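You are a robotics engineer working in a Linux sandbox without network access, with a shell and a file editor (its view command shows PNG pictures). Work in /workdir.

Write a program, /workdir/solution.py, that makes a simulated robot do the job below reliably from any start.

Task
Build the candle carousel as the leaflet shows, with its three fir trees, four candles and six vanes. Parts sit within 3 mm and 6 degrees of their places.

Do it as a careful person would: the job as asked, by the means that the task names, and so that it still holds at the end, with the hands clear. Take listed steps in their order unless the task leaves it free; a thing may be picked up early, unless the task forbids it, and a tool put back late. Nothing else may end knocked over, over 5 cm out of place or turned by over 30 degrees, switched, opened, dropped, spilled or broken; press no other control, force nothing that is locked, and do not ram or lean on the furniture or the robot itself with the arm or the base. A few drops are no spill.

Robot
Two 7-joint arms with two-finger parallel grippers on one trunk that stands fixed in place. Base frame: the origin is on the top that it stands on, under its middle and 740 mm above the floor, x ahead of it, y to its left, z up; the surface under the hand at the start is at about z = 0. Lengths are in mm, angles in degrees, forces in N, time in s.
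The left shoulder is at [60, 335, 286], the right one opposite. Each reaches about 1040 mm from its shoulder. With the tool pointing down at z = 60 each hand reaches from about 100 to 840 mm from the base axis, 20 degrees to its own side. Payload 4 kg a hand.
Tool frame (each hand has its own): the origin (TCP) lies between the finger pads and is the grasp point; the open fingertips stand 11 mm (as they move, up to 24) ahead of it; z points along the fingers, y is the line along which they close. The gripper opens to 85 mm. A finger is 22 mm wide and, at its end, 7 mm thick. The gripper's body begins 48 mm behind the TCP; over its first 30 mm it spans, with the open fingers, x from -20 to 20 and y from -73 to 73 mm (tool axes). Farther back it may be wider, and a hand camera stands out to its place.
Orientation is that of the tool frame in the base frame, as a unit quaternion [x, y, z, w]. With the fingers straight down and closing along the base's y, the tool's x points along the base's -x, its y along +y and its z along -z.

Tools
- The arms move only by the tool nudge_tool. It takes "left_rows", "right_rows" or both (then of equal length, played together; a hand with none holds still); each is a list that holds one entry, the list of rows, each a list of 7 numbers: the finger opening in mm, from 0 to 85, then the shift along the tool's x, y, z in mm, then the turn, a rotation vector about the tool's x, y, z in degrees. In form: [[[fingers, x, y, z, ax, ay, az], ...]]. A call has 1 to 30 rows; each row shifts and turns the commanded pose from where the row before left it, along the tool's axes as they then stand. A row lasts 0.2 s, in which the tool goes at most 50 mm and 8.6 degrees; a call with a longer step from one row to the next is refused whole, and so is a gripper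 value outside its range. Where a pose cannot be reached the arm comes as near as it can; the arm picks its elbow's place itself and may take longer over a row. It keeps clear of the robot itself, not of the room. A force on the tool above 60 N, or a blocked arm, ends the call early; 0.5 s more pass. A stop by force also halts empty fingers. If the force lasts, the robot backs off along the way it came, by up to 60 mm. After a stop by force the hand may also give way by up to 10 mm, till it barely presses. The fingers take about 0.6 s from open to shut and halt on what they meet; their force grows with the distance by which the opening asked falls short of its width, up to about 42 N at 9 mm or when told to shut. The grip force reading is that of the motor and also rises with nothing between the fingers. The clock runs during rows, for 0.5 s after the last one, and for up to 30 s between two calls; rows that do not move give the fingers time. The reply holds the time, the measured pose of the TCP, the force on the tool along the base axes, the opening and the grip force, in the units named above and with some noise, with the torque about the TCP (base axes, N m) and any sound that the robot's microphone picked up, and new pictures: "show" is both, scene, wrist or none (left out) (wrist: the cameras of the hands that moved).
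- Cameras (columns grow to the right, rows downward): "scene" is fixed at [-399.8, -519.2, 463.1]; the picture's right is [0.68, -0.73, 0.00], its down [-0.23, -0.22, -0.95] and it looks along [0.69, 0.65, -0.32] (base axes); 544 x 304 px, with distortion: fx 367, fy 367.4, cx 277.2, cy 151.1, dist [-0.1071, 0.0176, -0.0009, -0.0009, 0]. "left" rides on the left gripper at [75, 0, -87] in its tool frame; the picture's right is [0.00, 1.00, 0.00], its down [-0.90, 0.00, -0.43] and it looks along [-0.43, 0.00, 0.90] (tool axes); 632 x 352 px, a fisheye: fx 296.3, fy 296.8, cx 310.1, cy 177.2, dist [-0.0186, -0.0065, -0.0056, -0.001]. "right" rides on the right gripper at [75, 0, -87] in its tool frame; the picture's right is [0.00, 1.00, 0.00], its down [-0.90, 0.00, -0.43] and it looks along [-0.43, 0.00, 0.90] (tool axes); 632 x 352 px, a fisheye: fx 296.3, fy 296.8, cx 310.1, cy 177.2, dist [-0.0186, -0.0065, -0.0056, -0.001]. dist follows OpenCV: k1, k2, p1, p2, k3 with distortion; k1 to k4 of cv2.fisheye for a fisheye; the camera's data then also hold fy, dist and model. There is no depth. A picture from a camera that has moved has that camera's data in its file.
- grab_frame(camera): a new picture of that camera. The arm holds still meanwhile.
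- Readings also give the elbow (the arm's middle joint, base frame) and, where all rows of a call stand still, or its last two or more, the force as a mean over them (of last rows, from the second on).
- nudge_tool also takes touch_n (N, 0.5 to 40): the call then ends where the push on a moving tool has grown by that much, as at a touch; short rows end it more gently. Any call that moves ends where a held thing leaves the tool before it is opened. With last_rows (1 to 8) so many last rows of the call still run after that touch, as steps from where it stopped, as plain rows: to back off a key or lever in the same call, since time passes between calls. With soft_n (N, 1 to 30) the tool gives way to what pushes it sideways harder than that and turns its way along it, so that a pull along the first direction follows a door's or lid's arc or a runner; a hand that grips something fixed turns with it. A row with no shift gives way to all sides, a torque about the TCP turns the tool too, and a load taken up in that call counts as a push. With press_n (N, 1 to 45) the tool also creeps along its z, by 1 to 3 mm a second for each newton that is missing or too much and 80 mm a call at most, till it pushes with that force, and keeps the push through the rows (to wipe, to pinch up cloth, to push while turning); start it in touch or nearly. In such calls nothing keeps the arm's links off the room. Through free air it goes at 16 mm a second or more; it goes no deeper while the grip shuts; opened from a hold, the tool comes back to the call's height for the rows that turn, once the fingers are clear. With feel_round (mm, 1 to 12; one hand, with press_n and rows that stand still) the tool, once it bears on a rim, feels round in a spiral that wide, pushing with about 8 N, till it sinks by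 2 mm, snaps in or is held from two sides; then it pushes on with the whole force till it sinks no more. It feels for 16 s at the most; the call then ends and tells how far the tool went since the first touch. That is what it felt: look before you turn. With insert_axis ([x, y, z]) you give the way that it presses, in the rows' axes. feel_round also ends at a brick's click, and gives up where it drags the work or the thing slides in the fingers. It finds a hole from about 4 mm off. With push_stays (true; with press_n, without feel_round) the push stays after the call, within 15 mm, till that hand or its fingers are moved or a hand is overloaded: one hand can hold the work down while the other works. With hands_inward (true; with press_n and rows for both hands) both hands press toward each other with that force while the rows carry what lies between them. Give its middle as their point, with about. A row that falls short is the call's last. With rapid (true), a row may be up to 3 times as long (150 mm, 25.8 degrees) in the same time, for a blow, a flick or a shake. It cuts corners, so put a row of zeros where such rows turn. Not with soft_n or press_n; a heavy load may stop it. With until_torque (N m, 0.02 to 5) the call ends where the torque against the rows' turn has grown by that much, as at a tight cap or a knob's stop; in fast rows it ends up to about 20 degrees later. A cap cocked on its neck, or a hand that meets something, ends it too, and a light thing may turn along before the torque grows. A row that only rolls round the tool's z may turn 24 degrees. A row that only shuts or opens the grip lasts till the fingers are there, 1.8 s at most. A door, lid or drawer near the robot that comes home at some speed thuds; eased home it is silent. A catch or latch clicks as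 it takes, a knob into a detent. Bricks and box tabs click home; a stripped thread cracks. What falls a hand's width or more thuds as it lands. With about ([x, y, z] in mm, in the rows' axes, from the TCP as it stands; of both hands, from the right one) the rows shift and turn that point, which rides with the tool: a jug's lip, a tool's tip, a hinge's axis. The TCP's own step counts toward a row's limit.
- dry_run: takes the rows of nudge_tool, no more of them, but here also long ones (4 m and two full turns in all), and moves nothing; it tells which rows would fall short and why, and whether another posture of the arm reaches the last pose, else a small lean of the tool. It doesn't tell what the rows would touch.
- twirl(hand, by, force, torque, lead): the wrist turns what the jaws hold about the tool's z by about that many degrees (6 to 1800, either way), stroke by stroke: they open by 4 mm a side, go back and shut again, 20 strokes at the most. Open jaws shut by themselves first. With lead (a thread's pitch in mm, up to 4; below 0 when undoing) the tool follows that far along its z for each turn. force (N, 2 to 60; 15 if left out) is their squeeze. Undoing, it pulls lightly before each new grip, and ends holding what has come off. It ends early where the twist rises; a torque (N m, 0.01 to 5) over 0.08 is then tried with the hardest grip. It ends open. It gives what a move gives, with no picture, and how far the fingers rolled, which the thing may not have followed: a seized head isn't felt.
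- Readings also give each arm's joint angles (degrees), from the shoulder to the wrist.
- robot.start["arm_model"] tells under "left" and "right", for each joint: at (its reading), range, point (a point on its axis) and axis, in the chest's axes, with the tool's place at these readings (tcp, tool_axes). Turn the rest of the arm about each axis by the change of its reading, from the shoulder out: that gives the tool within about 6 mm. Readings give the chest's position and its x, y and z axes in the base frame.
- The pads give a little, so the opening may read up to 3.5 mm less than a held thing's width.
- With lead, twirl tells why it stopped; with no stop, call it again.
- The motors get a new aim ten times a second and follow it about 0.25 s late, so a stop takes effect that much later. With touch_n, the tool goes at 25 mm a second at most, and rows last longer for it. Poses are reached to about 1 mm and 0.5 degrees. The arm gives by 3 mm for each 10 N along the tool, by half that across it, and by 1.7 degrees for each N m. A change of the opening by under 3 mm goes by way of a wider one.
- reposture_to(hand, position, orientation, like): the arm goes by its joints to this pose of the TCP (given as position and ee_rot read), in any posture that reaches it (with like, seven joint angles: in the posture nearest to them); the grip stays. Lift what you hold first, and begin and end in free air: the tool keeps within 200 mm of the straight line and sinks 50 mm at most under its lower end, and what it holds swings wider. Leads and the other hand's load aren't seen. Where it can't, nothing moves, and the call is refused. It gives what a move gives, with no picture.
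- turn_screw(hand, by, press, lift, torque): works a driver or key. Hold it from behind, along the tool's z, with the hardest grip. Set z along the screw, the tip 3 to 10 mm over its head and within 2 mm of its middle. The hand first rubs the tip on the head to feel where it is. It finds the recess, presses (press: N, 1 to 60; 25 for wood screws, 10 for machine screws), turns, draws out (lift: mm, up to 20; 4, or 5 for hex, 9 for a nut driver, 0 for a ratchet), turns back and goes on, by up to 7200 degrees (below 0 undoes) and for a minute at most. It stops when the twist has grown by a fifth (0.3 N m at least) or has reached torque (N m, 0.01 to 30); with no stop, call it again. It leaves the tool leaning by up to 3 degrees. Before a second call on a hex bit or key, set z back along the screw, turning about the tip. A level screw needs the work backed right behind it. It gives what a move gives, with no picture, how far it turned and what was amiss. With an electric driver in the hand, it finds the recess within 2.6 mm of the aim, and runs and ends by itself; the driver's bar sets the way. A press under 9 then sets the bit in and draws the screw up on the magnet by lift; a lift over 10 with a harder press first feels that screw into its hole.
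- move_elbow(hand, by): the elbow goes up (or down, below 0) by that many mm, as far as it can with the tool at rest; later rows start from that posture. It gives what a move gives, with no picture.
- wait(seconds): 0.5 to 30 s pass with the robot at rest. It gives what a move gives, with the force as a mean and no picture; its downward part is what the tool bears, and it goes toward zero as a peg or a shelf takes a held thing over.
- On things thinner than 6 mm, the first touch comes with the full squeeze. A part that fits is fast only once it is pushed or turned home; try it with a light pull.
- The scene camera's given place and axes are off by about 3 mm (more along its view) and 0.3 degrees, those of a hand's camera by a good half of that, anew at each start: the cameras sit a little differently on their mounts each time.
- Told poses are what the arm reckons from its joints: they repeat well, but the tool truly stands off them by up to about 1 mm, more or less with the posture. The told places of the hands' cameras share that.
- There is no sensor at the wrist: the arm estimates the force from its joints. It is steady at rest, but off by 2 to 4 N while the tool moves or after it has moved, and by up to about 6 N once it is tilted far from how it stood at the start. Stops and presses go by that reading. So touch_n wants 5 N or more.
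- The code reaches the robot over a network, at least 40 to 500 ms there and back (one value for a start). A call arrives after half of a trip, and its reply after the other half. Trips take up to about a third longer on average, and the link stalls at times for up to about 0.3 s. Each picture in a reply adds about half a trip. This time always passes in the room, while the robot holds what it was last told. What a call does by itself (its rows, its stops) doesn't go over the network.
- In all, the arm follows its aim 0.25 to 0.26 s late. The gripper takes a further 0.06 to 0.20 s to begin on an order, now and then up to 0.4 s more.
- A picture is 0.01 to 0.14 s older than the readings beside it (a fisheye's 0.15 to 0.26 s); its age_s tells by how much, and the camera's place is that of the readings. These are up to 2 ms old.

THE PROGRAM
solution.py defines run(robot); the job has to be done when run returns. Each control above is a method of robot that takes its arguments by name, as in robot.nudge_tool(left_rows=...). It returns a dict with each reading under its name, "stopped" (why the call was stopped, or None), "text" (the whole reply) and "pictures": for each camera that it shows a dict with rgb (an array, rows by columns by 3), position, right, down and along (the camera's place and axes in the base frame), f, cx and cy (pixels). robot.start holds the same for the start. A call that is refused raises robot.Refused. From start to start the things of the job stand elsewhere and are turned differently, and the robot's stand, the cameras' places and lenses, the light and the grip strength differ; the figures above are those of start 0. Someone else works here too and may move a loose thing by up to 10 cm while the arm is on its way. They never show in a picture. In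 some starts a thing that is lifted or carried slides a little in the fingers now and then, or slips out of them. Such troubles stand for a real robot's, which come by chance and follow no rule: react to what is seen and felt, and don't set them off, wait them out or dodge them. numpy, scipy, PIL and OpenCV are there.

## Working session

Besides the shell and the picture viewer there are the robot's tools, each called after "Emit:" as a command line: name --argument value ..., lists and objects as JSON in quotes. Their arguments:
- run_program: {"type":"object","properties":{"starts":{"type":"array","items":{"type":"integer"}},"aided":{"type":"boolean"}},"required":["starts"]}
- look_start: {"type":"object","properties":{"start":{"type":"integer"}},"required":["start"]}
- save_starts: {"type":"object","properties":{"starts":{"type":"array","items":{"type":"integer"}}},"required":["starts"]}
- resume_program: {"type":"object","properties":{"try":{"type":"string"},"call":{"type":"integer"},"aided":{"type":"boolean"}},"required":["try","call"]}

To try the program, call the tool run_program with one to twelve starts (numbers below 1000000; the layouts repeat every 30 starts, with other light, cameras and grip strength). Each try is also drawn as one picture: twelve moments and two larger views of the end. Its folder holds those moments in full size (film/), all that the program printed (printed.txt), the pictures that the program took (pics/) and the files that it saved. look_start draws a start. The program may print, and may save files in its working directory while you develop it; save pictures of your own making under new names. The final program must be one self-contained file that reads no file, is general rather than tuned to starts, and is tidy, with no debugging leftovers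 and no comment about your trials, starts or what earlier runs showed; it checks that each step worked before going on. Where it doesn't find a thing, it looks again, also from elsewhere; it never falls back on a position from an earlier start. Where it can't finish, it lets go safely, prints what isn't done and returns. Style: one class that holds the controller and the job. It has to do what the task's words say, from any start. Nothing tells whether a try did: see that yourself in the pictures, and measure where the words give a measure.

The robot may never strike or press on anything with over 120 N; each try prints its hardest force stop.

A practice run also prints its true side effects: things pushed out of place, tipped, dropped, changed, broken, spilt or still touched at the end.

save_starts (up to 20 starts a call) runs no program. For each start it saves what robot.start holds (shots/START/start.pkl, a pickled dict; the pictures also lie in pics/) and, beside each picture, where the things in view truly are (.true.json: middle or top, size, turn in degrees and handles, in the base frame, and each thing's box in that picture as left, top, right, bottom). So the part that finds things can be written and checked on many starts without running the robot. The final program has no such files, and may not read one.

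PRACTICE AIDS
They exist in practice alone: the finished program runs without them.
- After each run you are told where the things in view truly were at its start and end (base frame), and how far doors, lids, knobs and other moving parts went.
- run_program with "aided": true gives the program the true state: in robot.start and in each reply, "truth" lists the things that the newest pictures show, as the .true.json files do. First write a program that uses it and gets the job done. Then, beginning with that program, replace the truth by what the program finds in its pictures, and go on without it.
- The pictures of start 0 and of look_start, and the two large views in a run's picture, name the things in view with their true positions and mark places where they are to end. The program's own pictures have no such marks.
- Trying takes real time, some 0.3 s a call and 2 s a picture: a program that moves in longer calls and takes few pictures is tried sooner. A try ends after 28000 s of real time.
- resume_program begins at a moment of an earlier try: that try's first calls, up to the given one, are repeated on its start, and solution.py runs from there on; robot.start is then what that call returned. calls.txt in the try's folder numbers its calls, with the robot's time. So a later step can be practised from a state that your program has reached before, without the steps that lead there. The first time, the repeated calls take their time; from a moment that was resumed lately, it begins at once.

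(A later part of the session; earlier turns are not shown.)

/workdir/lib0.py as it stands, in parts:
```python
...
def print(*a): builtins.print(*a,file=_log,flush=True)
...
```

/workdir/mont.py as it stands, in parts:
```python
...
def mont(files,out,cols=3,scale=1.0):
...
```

View /workdir/v/a.png

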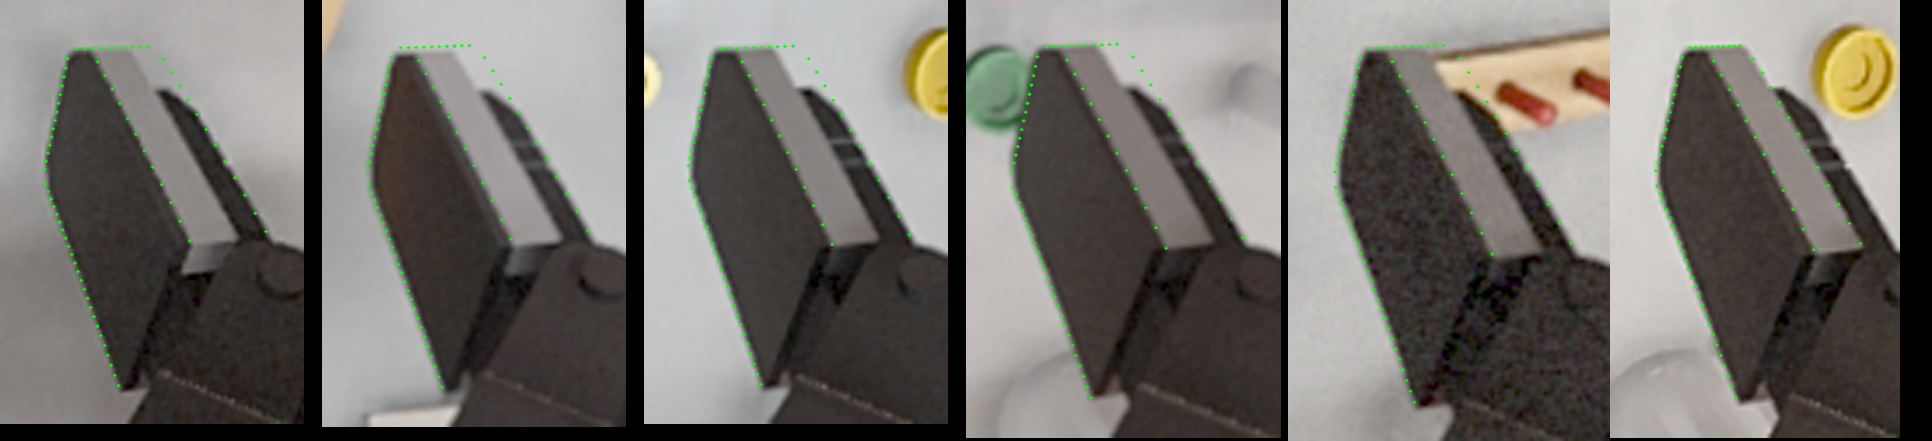

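```bash
cd /workdir && ls && ls runs && cat src/a_geom.py && cat src/c_vision.py
```

```text
body.py
cam.py
kin0.py
lib0.py
meas.py
mont.py
pics
runs
shots
solution.py
src
start0
v
003_start1
004_start4
005_start18
005_start26
006_start13
007_start0
007_start10
007_start12
007_start16
007_start18
007_start21
007_start24
007_start26
007_start29
007_start5
007_start8
007_start9
"""Builds the candle carousel with two arms, guided by the two hand cameras.

Every part has a small solid model. Its colour gives a first place, its edges the exact one.
Grips and ways are chosen against a model of the table, and each part is set down by touch.
Lengths are in mm and angles in degrees; a pose is a 4 x 4 matrix in the base frame.
"""
from functools import lru_cache
from itertools import product
from types import SimpleNamespace as Record

import cv2
import numpy as np
from scipy import ndimage
from scipy.spatial import ConvexHull
from scipy.spatial.transform import Rotation

# ---------------------------------------------------------------- geometry


def shift(x=0.0, y=0.0, z=0.0):
    pose = np.eye(4)
    pose[:3, 3] = x, y, z
    return pose


def turn(axis, angle):
    i, j = {"x": (1, 2), "y": (2, 0), "z": (0, 1)}[axis]
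    cos, sin = np.cos(np.radians(angle)), np.sin(np.radians(angle))
    pose = np.eye(4)
    pose[i, i], pose[i, j], pose[j, i], pose[j, j] = cos, -sin, sin, cos
    return pose


def frame(axes, origin):
    pose = np.eye(4)
    pose[:3, :3], pose[:3, 3] = axes, origin
    return pose


def inverse(pose):
    return frame(pose[:3, :3].T, -pose[:3, :3].T @ pose[:3, 3])


def carry(pose, points):
    return np.asarray(points, float) @ pose[:3, :3].T + pose[:3, 3]


def length(vectors):
    return np.sqrt(np.sum(np.square(vectors), axis=-1))


def unit(vectors):
    return vectors / np.maximum(length(vectors), 1e-9)[..., None]


def wrap(angle, period=360.0):
    return (angle + period / 2) % period - period / 2


def heading(vector):
    return np.degrees(np.arctan2(vector[1], vector[0]))


def between(a, b):
    return np.degrees(np.arccos(np.clip(a @ b, -1, 1)))


def apart(a, b):
    return length(a[:3, 3] - b[:3, 3])


def twist(a, b):
    """The rotation vector, in the axes of pose a, that turns it into pose b."""
    return Rotation.from_matrix(a[:3, :3].T @ b[:3, :3]).as_rotvec(degrees=True)


def spokes(count, first=0.0):
    angles = np.radians(first + np.arange(count) * 360.0 / count)
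    return np.stack([np.cos(angles), np.sin(angles), 0 * angles], -1)


UP = np.array([0.0, 0.0, 1.0])
DOWNWARD = turn("x", 180)

# ---------------------------------------------------------------- solid models
# A solid is convex. Each row of its edges holds a point, the edge's direction and the normals
# of the two faces that meet there.


def edge_rows(points, directions, first, second):
    return np.hstack(np.broadcast_arrays(points, directions, first, second))


def edge_line(a, b, first, second, spacing):
    count = max(2, round(length(b - a) / spacing))
    along = (np.arange(count)[:, None] + 1) / (count + 1)
    return edge_rows(a + along * (b - a), unit(b - a), first, second)


def prism(outline, low, high, pose=np.eye(4), spacing=2.5):
    """A convex outline, given anticlockwise, drawn out along z."""
    bottom = carry(pose, [(x, y, low) for x, y in outline])
    top = carry(pose, [(x, y, high) for x, y in outline])
    up = pose[:3, 2]
    sides = unit(np.cross(np.roll(top, -1, 0) - top, up))
    edges = []
    for i, side in enumerate(sides):
        k = (i + 1) % len(sides)
        edges += [edge_line(top[i], top[k], up, side, spacing),
                  edge_line(bottom[i], bottom[k], -up, side, spacing),
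                  edge_line(bottom[k], top[k], side, sides[k], spacing)]
    normals, corners = np.vstack([sides, up, -up]), np.vstack([bottom, top])
    return Record(corners=corners, normals=normals, offsets=(corners @ normals.T).max(0), edges=np.vstack(edges))


def block(x, y, z, pose=np.eye(4), spacing=2.5):
    return prism([(x[0], y[0]), (x[1], y[0]), (x[1], y[1]), (x[0], y[1])], *z, pose, spacing)


def turned(*profile, sides=32):
    """The solids of a part turned about z, from its (radius, height) pairs."""
    out, round_about = spokes(sides), spokes(sides, 90)
    solids = []
    for (r0, z0), (r1, z1) in zip(profile, profile[1:]):
        if z1 <= z0:
            continue
        bottom, top = out * r0 + UP * z0, out * r1 + UP * z1
        before, side, after = (unit(spokes(sides, k * 180 / sides) * (z1 - z0) + UP * (r0 - r1)) for k in (-1, 0, 1))
        edges = [edge_line(*ends, max(2.5, (z1 - z0) / 25)) for ends in zip(bottom, top, before, after)]
        smooth = solids and solids[-1].radius == r0 and between(solids[-1].normals[0], side[0]) < 20
        if smooth:
            solids[-1].edges = solids[-1].edges[:-sides]
        else:
            edges.append(edge_rows(bottom, round_about, -UP, side))
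        edges.append(edge_rows(top, round_about, UP, side))
        normals, corners = np.vstack([side, UP, -UP]), np.vstack([bottom, top])
        solids.append(Record(corners=corners, normals=normals, offsets=(corners @ normals.T).max(0),
                             edges=np.vstack(edges), radius=r1))
    return solids


def round_hole(middle, radius, count=24):
    return edge_rows(middle + spokes(count) * radius, spokes(count, 90), UP, UP)


def square_hole(pose, side):
    corners = carry(pose, spokes(4, 45) * side / np.sqrt(2))
    return np.vstack([edge_line(corners[i - 1], corners[i], UP, UP, side / 4) for i in range(4)])


def shape(solids, holes=()):
    edges = np.vstack([solid.edges for solid in solids] + list(holes))
    is_hole = np.arange(len(edges)) >= sum(len(solid.edges) for solid in solids)
    corners = np.vstack([solid.corners for solid in solids])
    middle = (corners.min(0) + corners.max(0)) / 2
    return Record(solids=solids, edges=edges, is_hole=is_hole, corners=corners, middle=middle,
                  radius=length(corners - middle).max())


# ---------------------------------------------------------------- pictures


def lens(view, angle):
    square = angle * angle
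    return 1 + square * (view.dist[0] + square * (view.dist[1] + square * (view.dist[2] + square * view.dist[3])))


def project(view, points):
    local = (points - view.eye) @ view.axes
    aside = np.maximum(np.hypot(local[..., 0], local[..., 1]), 1e-9)
    angle = np.arctan2(aside, local[..., 2])
    return view.centre + view.focal * local[..., :2] * (angle * lens(view, np.minimum(angle, 1.25)) / aside)[..., None]


def sight(view, pixels):
    plane = (np.asarray(pixels, float) - view.centre) / view.focal
    angle = bent = np.minimum(length(plane), 1.15)
    for _ in range(6):
        angle = bent / lens(view, angle)
    local = np.concatenate([unit(plane) * np.sin(angle)[..., None], np.cos(angle)[..., None]], -1)
    return local @ view.axes.T


def at_height(view, pixels, height):
    rays = sight(view, pixels)
    return view.eye + rays * ((height - view.eye[2]) / np.minimum(rays[..., 2], -1e-3))[..., None]


def sample(image, pixels, smooth=True):
    pixels = np.asarray(pixels, np.float32)
    grid = pixels.reshape(len(pixels), -1, 2)
    values = cv2.remap(image, grid, None, cv2.INTER_LINEAR if smooth else cv2.INTER_NEAREST)
    return values.reshape(pixels.shape[:-1] + image.shape[2:])


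def hidden(view, points, model, pose, margin):
    """Which points the model, grown by the margin, hides from the camera."""
    back = inverse(pose)
    eye = carry(back, view.eye)
    rays = carry(back, points) - eye
    covered = np.zeros(len(points), bool)
    near = length(np.cross(unit(rays), model.middle - eye)) < model.radius + margin
    if near.any():
        for solid in model.solids:
            rate = rays[near] @ solid.normals.T + 1e-12
            reach = (solid.offsets + margin - solid.normals @ eye) / rate
            covered[near] |= np.where(rate < 0, reach, 0).max(1) < np.minimum(np.where(rate > 0, reach, 1).min(1), 1)
    return covered


def visible_edges(view, model, pose, others):
    """The numbers of the model's edge points that the view shows, and which of them lie on a rim or outline."""
    edges = model.edges
    toward = carry(inverse(pose), view.eye) - edges[:, :3]
    first, second = (toward * edges[:, 6:9]).sum(1) > 0, (toward * edges[:, 9:]).sum(1) > 0
    sharp = model.is_hole | ((edges[:, 6:9] * edges[:, 9:]).sum(1) < 0.5)
    chosen = np.flatnonzero((first != second) | (first & sharp))
    points = carry(pose, edges[chosen, :3])
    inside = sample(view.usable, project(view, points), False) > 0
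    chosen, points = chosen[inside], points[inside]
    free = ~hidden(view, points, model, pose, -0.15)
    for other, other_pose in others:
        free &= ~hidden(view, points, other, other_pose, -0.15)
    chosen = chosen[free]
    return chosen, (model.is_hole | (first != second))[chosen]


def find_edges(view, points, directions, reach):
    """Looks across each edge, up to reach pixels to either side: the normals, offsets and contrasts found."""
    pixels = project(view, points)
    along = unit(project(view, points + 0.1 * directions) - pixels)
    across = along[:, ::-1] * (1, -1)
    steps = np.arange(-2 * reach - 3, 2 * reach + 4) / 2
    line = pixels[:, None] + steps[:, None] * across[:, None]
    colours = sum(sample(view.image, line + k * along[:, None]) for k in (-1, 0, 1)) / 3
    slope = length(ndimage.gaussian_filter1d(colours, 1.3, axis=1, order=1, mode="nearest"))
    left, middle, right = slope[:, 2:-4], slope[:, 3:-3], slope[:, 4:-2]
    merit = np.where((middle >= left) & (middle > right), middle, 0) * np.exp(-(steps[3:-3] / reach) ** 2)
    best = np.arange(len(points)), merit.argmax(1)
    between_steps = (right - left)[best] / np.maximum(2 * (2 * middle - left - right)[best], 1e-6)
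    brightness = colours[:, 3:-3].mean(2)[best]
    contrast = np.where(merit[best] > 0, middle[best], 0) / (0.6 + 0.022 * brightness)
    return across, steps[3:-3][best[1]] + np.clip(between_steps, -1, 1) / 2, contrast


def fit(views, model, pose, slack, others=(), axes=np.eye(3), reaches=(6, 4, 2, 2)):
    """Moves the model until its edges lie on those of the views.

    The slack tells how far it may well be off: three shifts along the given axes and three turns about them.
    Returns the pose and the share of its rims and outline that the views bear out.
    """
    slack = np.maximum(slack, 1e-3) * np.array([1, 1, 1, np.pi / 180, np.pi / 180, np.pi / 180])
    moved, support = np.zeros(6), 0.0
    for reach in reaches:
        middle = carry(pose, model.middle)
        found = []
        for view in views:
            chosen, outline = visible_edges(view, model, pose, others)
            if len(chosen) < 8:
                continue
            points = carry(pose, model.edges[chosen, :3])
            across, offsets, contrast = find_edges(view, points, model.edges[chosen, 3:6] @ pose[:3, :3].T, reach)
            pulls = ((project(view, points[:, None] + 0.1 * np.eye(3)) - project(view, points)[:, None])
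                     * across[:, None]).sum(2) * 10
            rates = np.hstack([pulls @ axes, np.cross(points - middle, pulls) @ axes])
            found.append((rates, offsets, contrast, outline))
        if not found:
            return pose, 0.0
        rates, offsets, contrast, outline = map(np.concatenate, zip(*found))
        trust = np.clip(contrast / 3, 0, 1) ** 2 * np.where(outline, 1.0, 0.5)
        step = np.zeros(6)
        for scale in (reach, reach / 2, reach / 4, reach / 4):
            weights = 2 * trust / (1 + ((offsets - rates @ step) / scale) ** 2) ** 2
            step = np.linalg.solve((rates.T * weights) @ rates + np.diag(slack ** -2),
                                   (rates.T * weights) @ offsets - moved / slack ** 2)
        moved += step
        spin = Rotation.from_rotvec(axes @ step[3:]).as_matrix()
        pose = frame(spin, middle + axes @ step[:3] - spin @ middle) @ pose
        agrees = (np.abs(offsets - rates @ step) < 0.9) & (contrast > 1)
        support = agrees[outline].sum() / max(outline.sum(), 12)
    return pose, support
```

```bash
cd /workdir && cat meas.py && cat lib0.py && cat cam.py && cat mont.py && cat body.py
```

```text
import pickle,glob
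exec(open('src/a_geom.py').read()); exec(open('src/c_vision.py').read())
np.set_printoptions(suppress=True,linewidth=200,precision=2)
MOUNT=frame(np.array([[0,1,0],[-.9026,0,-.4305],[-.4305,0,.9026]]).T,[75,0,-87])
def mkview(p,off=np.zeros(3)):
    u,_,v=np.linalg.svd(np.array([p['right'],p['down'],p['along']],float).T); A=u@v
    tool=frame(A,p['position'])@inverse(MOUNT)
    h,w=p['rgb'].shape[:2]; us=np.zeros((h,w),np.uint8); cv2.circle(us,(w//2,h//2),300,1,-1); us[:3]=0; us[-3:]=0
    return Record(image=p['rgb'].astype(np.float32),eye=p['position']+tool[:3,:3]@off,axes=A,centre=np.array([p['cx'],p['cy']]),focal=np.array([p['f'],p['fy']]),dist=p['dist'],usable=us,tool=tool)
def draw(view,items,z=4,others=(),pad=12,gam=.7,size=None):
    P=[];
    for m,pose in items:
        c,o=visible_edges(view,m,pose,others); P.append((project(view,carry(pose,m.edges[c,:3])),o))
    A=np.vstack([p for p,o in P]); 
    if len(A)==0: return np.zeros((10,10,3),np.uint8)
    lo=np.maximum(A.min(0)-pad,0).astype(int); hi=(A.max(0)+pad).astype(int)
    if size: z=size/max(hi-lo)
    im=(255*(view.image[lo[1]:hi[1],lo[0]:hi[0],::-1]/255)**gam).astype(np.uint8); im=cv2.resize(im,None,fx=z,fy=z,interpolation=cv2.INTER_CUBIC)
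    for p,o in P:
        for q,k in zip(p,o): cv2.circle(im,tuple(int(round(v*8)) for v in ((q-lo+.5)*z-.5)),8,(0,255,0) if k else (255,128,0),-1,cv2.LINE_AA,3)
    return im
def pfit(build,x0,sig,reaches=(6,4,3,2,2,2),names=None,verbose=True):
    """build(x)-> list of (view, model, pose, others)"""
    x0=np.array(x0,float);x=x0.copy();sig=np.array(sig,float)
    for reach in reaches:
        B=build(x);obs=[]
        for v,m,T,o in B:
            c,ol=visible_edges(v,m,T,o);P=carry(T,m.edges[c,:3])
            a,d,k=find_edges(v,P,m.edges[c,3:6]@T[:3,:3].T,reach);obs.append((c,project(v,P),a,d,np.clip(k/3,0,1)**2*np.where(ol,1,.5),len(m.edges)))
        J=[]
        for i in range(len(x)):
            for e in (1e-3,-1e-3):
                y=x.copy();y[i]+=e;Bi=build(y)
                if all(len(b[1].edges)==o[5] for b,o in zip(Bi,obs)): break
            J.append(np.concatenate([((project(v,carry(T,m.edges[o[0],:3]))-o[1])*o[2]).sum(1)/e for (v,m,T,_),o in zip(Bi,obs)]))
        J=np.array(J).T;d=np.concatenate([o[3] for o in obs]);t=np.concatenate([o[4] for o in obs]);st=0*x
        for sc in(reach,reach/2,reach/4,reach/4):
            w=2*t/(1+((d-J@st)/sc)**2)**2;H=(J.T*w)@J+np.diag(sig**-2.)
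            st=np.linalg.solve(H,(J.T*w)@d-(x-x0)/sig**2)
        x+=st
    r=d-J@st
    if verbose: print('median',np.median(abs(r[t>.5])).round(3),'inl',(abs(r[t>.5])<.9).mean().round(2))
    if names: print(' '.join(f'{n}={v:.2f}' for n,v in zip(names.split(),x)))
    return x
def remount(v,x):
    w=Record(**vars(v)); w.eye=v.eye+v.tool[:3,:3]@x[:3]
    if len(x)>3: w.axes=Rotation.from_rotvec(v.tool[:3,:3]@x[3:6],degrees=True).as_matrix()@v.axes
    return w
def pads(g=42.5,tip=11,ln=37.5,w=11,t=7.5):
    m=shape([block((-w,w),(g,g+t),(tip-ln,tip),spacing=1.3),block((-w,w),(-g-t,-g),(tip-ln,tip),spacing=1.3)])
    k=(m.edges[:,2]>tip-ln+.1)|(m.edges[:,0]>w-.1); m.edges=m.edges[k];m.is_hole=m.is_hole[k]
    return m
def calib(views,P):
    vs=[]
    for v in views:
        w=Record(**vars(v));b=inverse(v.tool);w.eye=carry(b,v.eye);w.axes=b[:3,:3]@v.axes;vs.append(w)
    R=[fit(vs,P,shift(*s),[3,3,3,0,0,0],reaches=(12,8,5,3,2,2)) for s in[(0,0,0),(0,2,0),(0,-2,0),(2,0,2),(-2,0,-2),(-2,0,2),(2,0,-2)]]
    T,s=max(R,key=lambda r:r[1]); return -T[:3,3],s
def rv(x): return frame(Rotation.from_rotvec(x[3:6],degrees=True).as_matrix(),x[:3])
def pads(g=42.5,tip=11,ln=37.5,w=11,t=7.6,k=1.25,lean=0):
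    E=[]
    for s in(1,-1):
        def P(x,y,z): return np.array([x,s*(g+y+lean*z/37.5),tip-z])
        for a,b,n in[((w,0,0),(-w,0,0),14),((-w,0,0),(-w,0,ln),24),((w,0,0),(w,t,0),10),((w,k,0),(w,k,ln),12),((w,t,0),(w,t,ln),12)]:
            a,b=P(*a),P(*b);E.append(edge_line(a,b,-UP,-UP,length(b-a)/n))
    E=np.vstack(E)
    return Record(solids=[],edges=E,is_hole=np.ones(len(E),bool),middle=np.zeros(3),radius=0)
import numpy as np, cv2, time, pickle, builtins
_log=open('log.txt','w')
def print(*a): builtins.print(*a,file=_log,flush=True)
from scipy.spatial.transform import Rotation as Rot
DOWN=np.diag([-1.,1.,-1.])
def Rz(a): return Rot.from_euler('z',a,degrees=True).as_matrix()
def Ry(a): return Rot.from_euler('y',a,degrees=True).as_matrix()
def Rx(a): return Rot.from_euler('x',a,degrees=True).as_matrix()
CAMP=np.array([75.,0,-87]); CAMA=np.array([-0.4305,0,0.9026])
class Ex:
    def __init__(s,robot):
        s.r=robot; s.last=robot.start; s.grip={h:85. for h in('left','right')}; s.shots=[]; s.cmd={h:s.pose(h) for h in('left','right')}
    def pose(s,h):
        return np.array(s.last[h+'_position'],float),Rot.from_quat(s.last[h+'_ee_rot']).as_matrix()
    def rows(s,h,p,R,step=45,turn=8,start=None):
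        p0,R0=s.cmd[h]
        rv=Rot.from_matrix(R0.T@R).as_rotvec(degrees=True)
        n=int(max(1,np.ceil(np.linalg.norm(p-p0)/step),np.ceil(np.linalg.norm(rv)/turn)))
        out=[];Rc=R0
        for i in range(n):
            out.append([float(s.grip[h])]+list(map(float,Rc.T@(p-p0)/n))+list(map(float,rv/n)))
            Rc=Rc@Rot.from_rotvec(rv/n,degrees=True).as_matrix()
        return out
    def go(s,h,p,R=None,step=45,turn=8,still=0,**kw):
        p=np.array(p,float)
        if R is None: R=s.cmd[h][1]
        rows=s.rows(h,p,R,step,turn)+[[float(s.grip[h]),0,0,0,0,0,0]]*still
        t=time.time();c=s.last['clock']
        for i in range(0,len(rows),30):
            s.last=s.r.nudge_tool(**{h+'_rows':[rows[i:i+30]]},**kw)
            if s.last['stopped']: break
        q,Q=s.pose(h); s.cmd[h]=(q,Q) if s.last['stopped'] else (p,R)
        print('go',h,p.round(1),'err',(q-p).round(1),'%.2f'%np.degrees(Rot.from_matrix(Q.T@R).magnitude()),'F',s.last[h+'_force'],'gap',s.last[h+'_finger_gap'],'J',s.last[h+'_joint angles'],s.last['stopped'],'rows',len(rows),'dt %.1f sim %.1f'%(time.time()-t,s.last['clock']-c))
        return s.last
    def fingers(s,h,g,n=1):
        s.grip[h]=g
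        s.last=s.r.nudge_tool(**{h+'_rows':[[[float(g),0,0,0,0,0,0]]*n]})
        print('fingers',h,g,s.last[h+'_finger_gap'],s.last[h+'_grasp_force'],s.last[h+'_position'],s.last[h+'_force'],s.last['stopped'])
    def snap(s,h,name=''):
        r=s.r.grab_frame(camera=h)
        pic=r['pictures'][h]; pic['name']=name; pic['hand']=h
        if h!='scene': pic['tcp']=s.pose(h)
        pic['truth']=r.get('truth'); pic['poses']={k:s.pose(k) for k in s.cmd}; pic['gaps']={k:s.last[k+'_finger_gap'] for k in s.cmd}
        s.shots.append(pic); return r
    def look(s,h,pt,dist,yaw=0,pitch=0,name=''):
        """pitch: view direction from the vertical"""
        R=Rz(yaw)@Ry(-(pitch-25.5))@DOWN
        p=np.array(pt,float)-R@(CAMP+CAMA*dist)
        s.go(h,p,R,still=1); return s.snap(h,name)
    def save(s): pickle.dump(s.shots,open('shots.pkl','wb'))
L1,L2,L3=420.8,314.4,309.5
def ik(h,p,R,q3=0.):
    sg=1 if h=='left' else -1
    w=np.array(p)-R[:,2]*L3-np.array([60,330*sg,285.8])
    c4=(w@w-L1**2-L2**2)/(2*L1*L2)
    q4=np.arccos(np.clip(c4,-1,1)); t=np.radians(q3)*sg
    a,b,c=L2*np.sin(q4)*np.cos(t),L2*np.sin(q4)*np.sin(t),L1+L2*np.cos(q4)
    r=np.sqrt(max(w[0]**2+w[1]**2-b*b,0))
    q2=np.arctan2(r,w[2])-np.arctan2(a,c); az=np.arctan2(w[1],w[0])-np.arctan2(b,r)
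    az,q2,q4=np.degrees([az,q2,q4])
    M=(Rz(az)@Ry(q2)@Rz(q3*sg)@Ry(q4)).T@R@np.diag([-1,-1,1])
    e=Rot.from_matrix(M).as_euler('ZYZ',degrees=True)
    return np.array([-az*sg,q2,q3,q4,e[0]*sg,e[1],e[2]*sg])
def rep(s,h,p,R,q3=0.):
    p=np.array(p,float);q=ik(h,p,R,q3);t=time.time();c=s.last['clock']
    try:
        s.last=s.r.reposture_to(hand=h,position=list(map(float,p)),orientation=list(map(float,Rot.from_matrix(R).as_quat())),like=list(map(float,q)))
    except s.r.Refused as x:
        print('REFUSED',h,p,q.round(),x); return False
    P,Q=s.pose(h); s.cmd[h]=(p,R)
    print('rep',h,p.round(1),'err',(P-p).round(1),'%.2f'%np.degrees(Rot.from_matrix(Q.T@R).magnitude()),'q',q.round(0),'dq',(s.last[h+'_joint angles']-q).round(0),s.last['stopped'],'dt %.1f sim %.1f'%(time.time()-t,s.last['clock']-c))
    return True
Ex.rep=rep
np.set_printoptions(suppress=True,linewidth=200)
import numpy as np,cv2,pickle
np.set_printoptions(suppress=True,linewidth=200,precision=2)
def axes(p):
    M=np.array([p['right'],p['down'],p['along']],float).T
    u,_,v=np.linalg.svd(M); return u@v
def proj(p,X):
    c=(np.asarray(X,float)-p['position'])@axes(p)
    r=np.hypot(c[...,0],c[...,1]); t=np.arctan2(r,c[...,2]); k=p['dist']; t2=t*t
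    d=t*(1+t2*(k[0]+t2*(k[1]+t2*(k[2]+t2*k[3]))))/np.maximum(r,1e-9)
    return np.stack([p['cx']+p['f']*d*c[...,0],p['cy']+p['fy']*d*c[...,1]],-1)
def ray(p,uv):
    uv=np.asarray(uv,float); x=(uv[...,0]-p['cx'])/p['f']; y=(uv[...,1]-p['cy'])/p['fy']
    d=np.hypot(x,y); t=d.copy(); k=p['dist']
    for _ in range(12):
        t2=t*t; t=d/(1+t2*(k[0]+t2*(k[1]+t2*(k[2]+t2*k[3]))))
    s=np.sin(t)/np.maximum(d,1e-9)
    return np.stack([x*s,y*s,np.cos(t)],-1)@axes(p).T
def onz(p,uv,z):
    v=ray(p,uv); return p['position']+v*((z-p['position'][2])/v[...,2])[...,None]
def plane(p,o,ex,ey,xr,yr,s=2,grid=None,gamma=1):
    xs=np.arange(xr[0],xr[1],1/s);ys=np.arange(yr[0],yr[1],1/s)
    X=np.array(o,float)+xs[None,:,None]*np.array(ex,float)+ys[:,None,None]*np.array(ey,float)
    uv=proj(p,X).astype(np.float32)
    im=cv2.remap(p['rgb'],uv[...,0],uv[...,1],cv2.INTER_CUBIC)[...,::-1].copy()
    if gamma!=1: im=(255*(im/255.)**gamma).astype(np.uint8)
    if grid:
        ov=im.copy()
        for x in range(int(np.ceil(xr[0]/grid))*grid,int(xr[1]),grid):
            u=int((x-xr[0])*s);cv2.line(ov,(u,0),(u,9999),(255,255,0),1);cv2.putText(im,str(x),(u+1,10),0,.33,(0,255,255));cv2.putText(ov,str(x),(u+1,10),0,.33,(0,255,255))
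        for y in range(int(np.ceil(yr[0]/grid))*grid,int(yr[1]),grid):
            u=int((y-yr[0])*s);cv2.line(ov,(0,u),(9999,u),(255,255,0),1);cv2.putText(im,str(y),(1,u-1),0,.33,(0,255,255));cv2.putText(ov,str(y),(1,u-1),0,.33,(0,255,255))
        im=cv2.addWeighted(im,.7,ov,.3,0)
    return im
def tri(obs):
    A=np.zeros((3,3));b=np.zeros(3)
    for p,uv in obs:
        v=ray(p,uv);M=np.eye(3)-np.outer(v,v);A+=M;b+=M@p['position']
    return np.linalg.solve(A,b)
import sys,cv2,numpy as np
def mont(files,out,cols=3,scale=1.0):
    ims=[cv2.imread(f) if isinstance(f,str) else f for f in files]
    h=max(i.shape[0] for i in ims); w=max(i.shape[1] for i in ims)
    rows=(len(ims)+cols-1)//cols
    M=np.zeros((rows*h,cols*w,3),np.uint8)
    for k,i in enumerate(ims):
        M[(k//cols)*h:(k//cols)*h+i.shape[0],(k%cols)*w:(k%cols)*w+i.shape[1]]=i
    if scale!=1: M=cv2.resize(M,None,fx=scale,fy=scale,interpolation=cv2.INTER_CUBIC if scale>1 else cv2.INTER_AREA)
    cv2.imwrite(out,M)
if __name__=='__main__':
    mont(sys.argv[4:],sys.argv[1],int(sys.argv[2]),float(sys.argv[3]))
def run(robot):
    e=Ex(robot)
    print('T0',time.time())
    tr=robot.start['truth']; tr=tr['things'] if isinstance(tr,dict) else tr
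    by=[t for t in tr if 'base' in t['name']][0]['centre'][1]
    for h in('left','right'):
        p,R=e.cmd[h]; e.go(h,[p[0],p[1],400],R)
        sg=1 if h=='left' else -1
        a=-e.last[h+'_joint angles'][6]*sg; n=int(abs(a)/23.5)+1
        t=e.last['clock']
        e.last=robot.nudge_tool(**{h+'_rows':[[[85,0,0,0,0,0,a/n]]*n]}); e.cmd[h]=(e.cmd[h][0],R@Rz(a))
        print('roll',a,e.last['clock']-t,e.last[h+'_joint angles'])
    R=Rz(180)@Ry(22)@DOWN
    ys=[by+d for d in(-440,-220,0,200,380)]
    e.rep('left',[380,max(min(by+380,330),by+200),420],R)
    for y in [y for y in ys if y<-20][::-1]+([-330] if ys[0]>-330 else []):
        if e.rep('right',[370,y,420],R): e.snap('right','survey')
    for y in [y for y in ys if y>=-20][::-1]:
        if e.rep('left',[370,y,420],R): e.snap('left','survey')
    e.save()
    print('T1',time.time())
```

```bash
cd /workdir && ls runs/007_start5 runs/007_start5/pics runs/003_start1/pics && python3 -c "
import pickle,cv2
from mont import mont
S=pickle.load(open('runs/007_start5/shots.pkl','rb'))
mont([p['rgb'][...,::-1] for p in S],'v/a.png',2,1.3)
print(S[0].keys()); print(S[2]['truth'])
"
```

```text
runs/003_start1/pics:
000_left.json
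000_left.png
000_right.json
000_right.png
000_scene.json
000_scene.png
005_left.json
005_left.png
007_left.json
007_left.png
010_left.json
010_left.png
012_left.json
012_left.png
015_left.json
015_left.png
017_left.json
017_left.png
019_left.json
019_left.png
022_left.json
022_left.png
025_left.json
025_left.png
027_left.json
027_left.png

runs/007_start5:
calls.txt
film
film.png
log.txt
pics
printed.txt
shots.pkl
solution.py

runs/007_start5/pics:
000_left.json
000_left.png
000_right.json
000_right.png
000_scene.json
000_scene.png
009_right.json
009_right.png
012_right.json
012_right.png
014_left.json
014_left.png
017_left.json
017_left.png
019_left.json
019_left.png
022_left.json
022_left.png
dict_keys(['position', 'right', 'down', 'along', 'f', 'cx', 'cy', 'fy', 'dist', 'model', 'age_s', 'rgb', 'name', 'hand', 'tcp', 'truth', 'poses', 'gaps'])
[{'name': 'carousel base', 'centre': [394.0, 353.0, 112.0], 'size': [230.0, 230.0, 224.0], 'yaw': -96.0, 'tilt': 0, 'foot_top_z': [0.0, 224.0]}, {'name': 'carousel turntable', 'centre': [631.0, 17.0, 17.0], 'size': [124.0, 124.0, 34.0], 'yaw': -154.0, 'tilt': 0, 'foot_top_z': [0.0, 34.0]}, {'name': 'wooden fir tree', 'centre': [347.0, 135.0, 35.0], 'size': [32.0, 32.0, 69.0], 'yaw': -42.0, 'tilt': 0, 'foot_top_z': [0.0, 69.0]}, {'name': 'wooden fir tree', 'centre': [448.0, 2.0, 35.0], 'size': [32.0, 32.0, 69.0], 'yaw': -97.0, 'tilt': 0, 'foot_top_z': [0.0, 69.0]}, {'name': 'wooden fir tree', 'centre': [119.0, 43.0, 35.0], 'size': [32.0, 32.0, 69.0], 'yaw': 88.0, 'tilt': 0, 'foot_top_z': [0.0, 69.0]}, {'name': 'brass candle socket', 'centre': [288.0, -32.0, 15.0], 'size': [30.0, 30.0, 30.0], 'yaw': 63.0, 'tilt': 0, 'foot_top_z': [0.0, 30.0]}, {'name': 'small red candle', 'centre': [212.0, 256.0, 47.0], 'size': [14.0, 14.0, 77.0],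 'yaw': -116.0, 'tilt': 0, 'foot_top_z': [8.0, 85.0]}, {'name': 'brass candle socket', 'centre': [325.0, 69.0, 15.0], 'size': [30.0, 30.0, 30.0], 'yaw': -153.0, 'tilt': 0, 'foot_top_z': [0.0, 30.0]}, {'name': 'small red candle', 'centre': [190.0, 211.0, 47.0], 'size': [14.0, 14.0, 77.0], 'yaw': -116.0, 'tilt': 0, 'foot_top_z': [8.0, 85.0]}, {'name': 'brass candle socket', 'centre': [276.0, 185.0, 15.0], 'size': [30.0, 30.0, 30.0], 'yaw': -7.0, 'tilt': 0, 'foot_top_z': [0.0, 30.0]}, {'name': 'small red candle', 'centre': [168.0, 166.0, 47.0], 'size': [14.0, 14.0, 77.0], 'yaw': -116.0, 'tilt': 0, 'foot_top_z': [8.0, 85.0]}, {'name': 'brass candle socket', 'centre': [478.0, -90.0, 15.0], 'size': [30.0, 30.0, 30.0], 'yaw': 72.0, 'tilt': 0, 'foot_top_z': [0.0, 30.0]}, {'name': 'small red candle', 'centre': [147.0, 121.0, 47.0], 'size': [14.0, 14.0, 77.0], 'yaw': -116.0, 'tilt': 0, 'foot_top_z': [8.0, 85.0]}, {'name': 'turned column', 'centre': [158.0, 746.0, 55.0], 'size': [32.0, 32.0, 110.0], 'yaw': 73.0, 'tilt': 0, 'foot_top_z': [0.0, 110.0]}, {'name': 'fan hub', 'centre': [504.0, 560.0, 21.0], 'size': [78.0, 78.0, 42.0], 'yaw': -90.0, 'tilt': 0, 'foot_top_z': [0.0, 42.0]}, {'name': 'fan vane', 'centre': [189.0, 404.0, 11.0], 'size': [110.0, 34.0, 35.0], 'yaw': 49.0, 'tilt': 82, 'foot_top_z': [-13.0, 35.0]}]
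```

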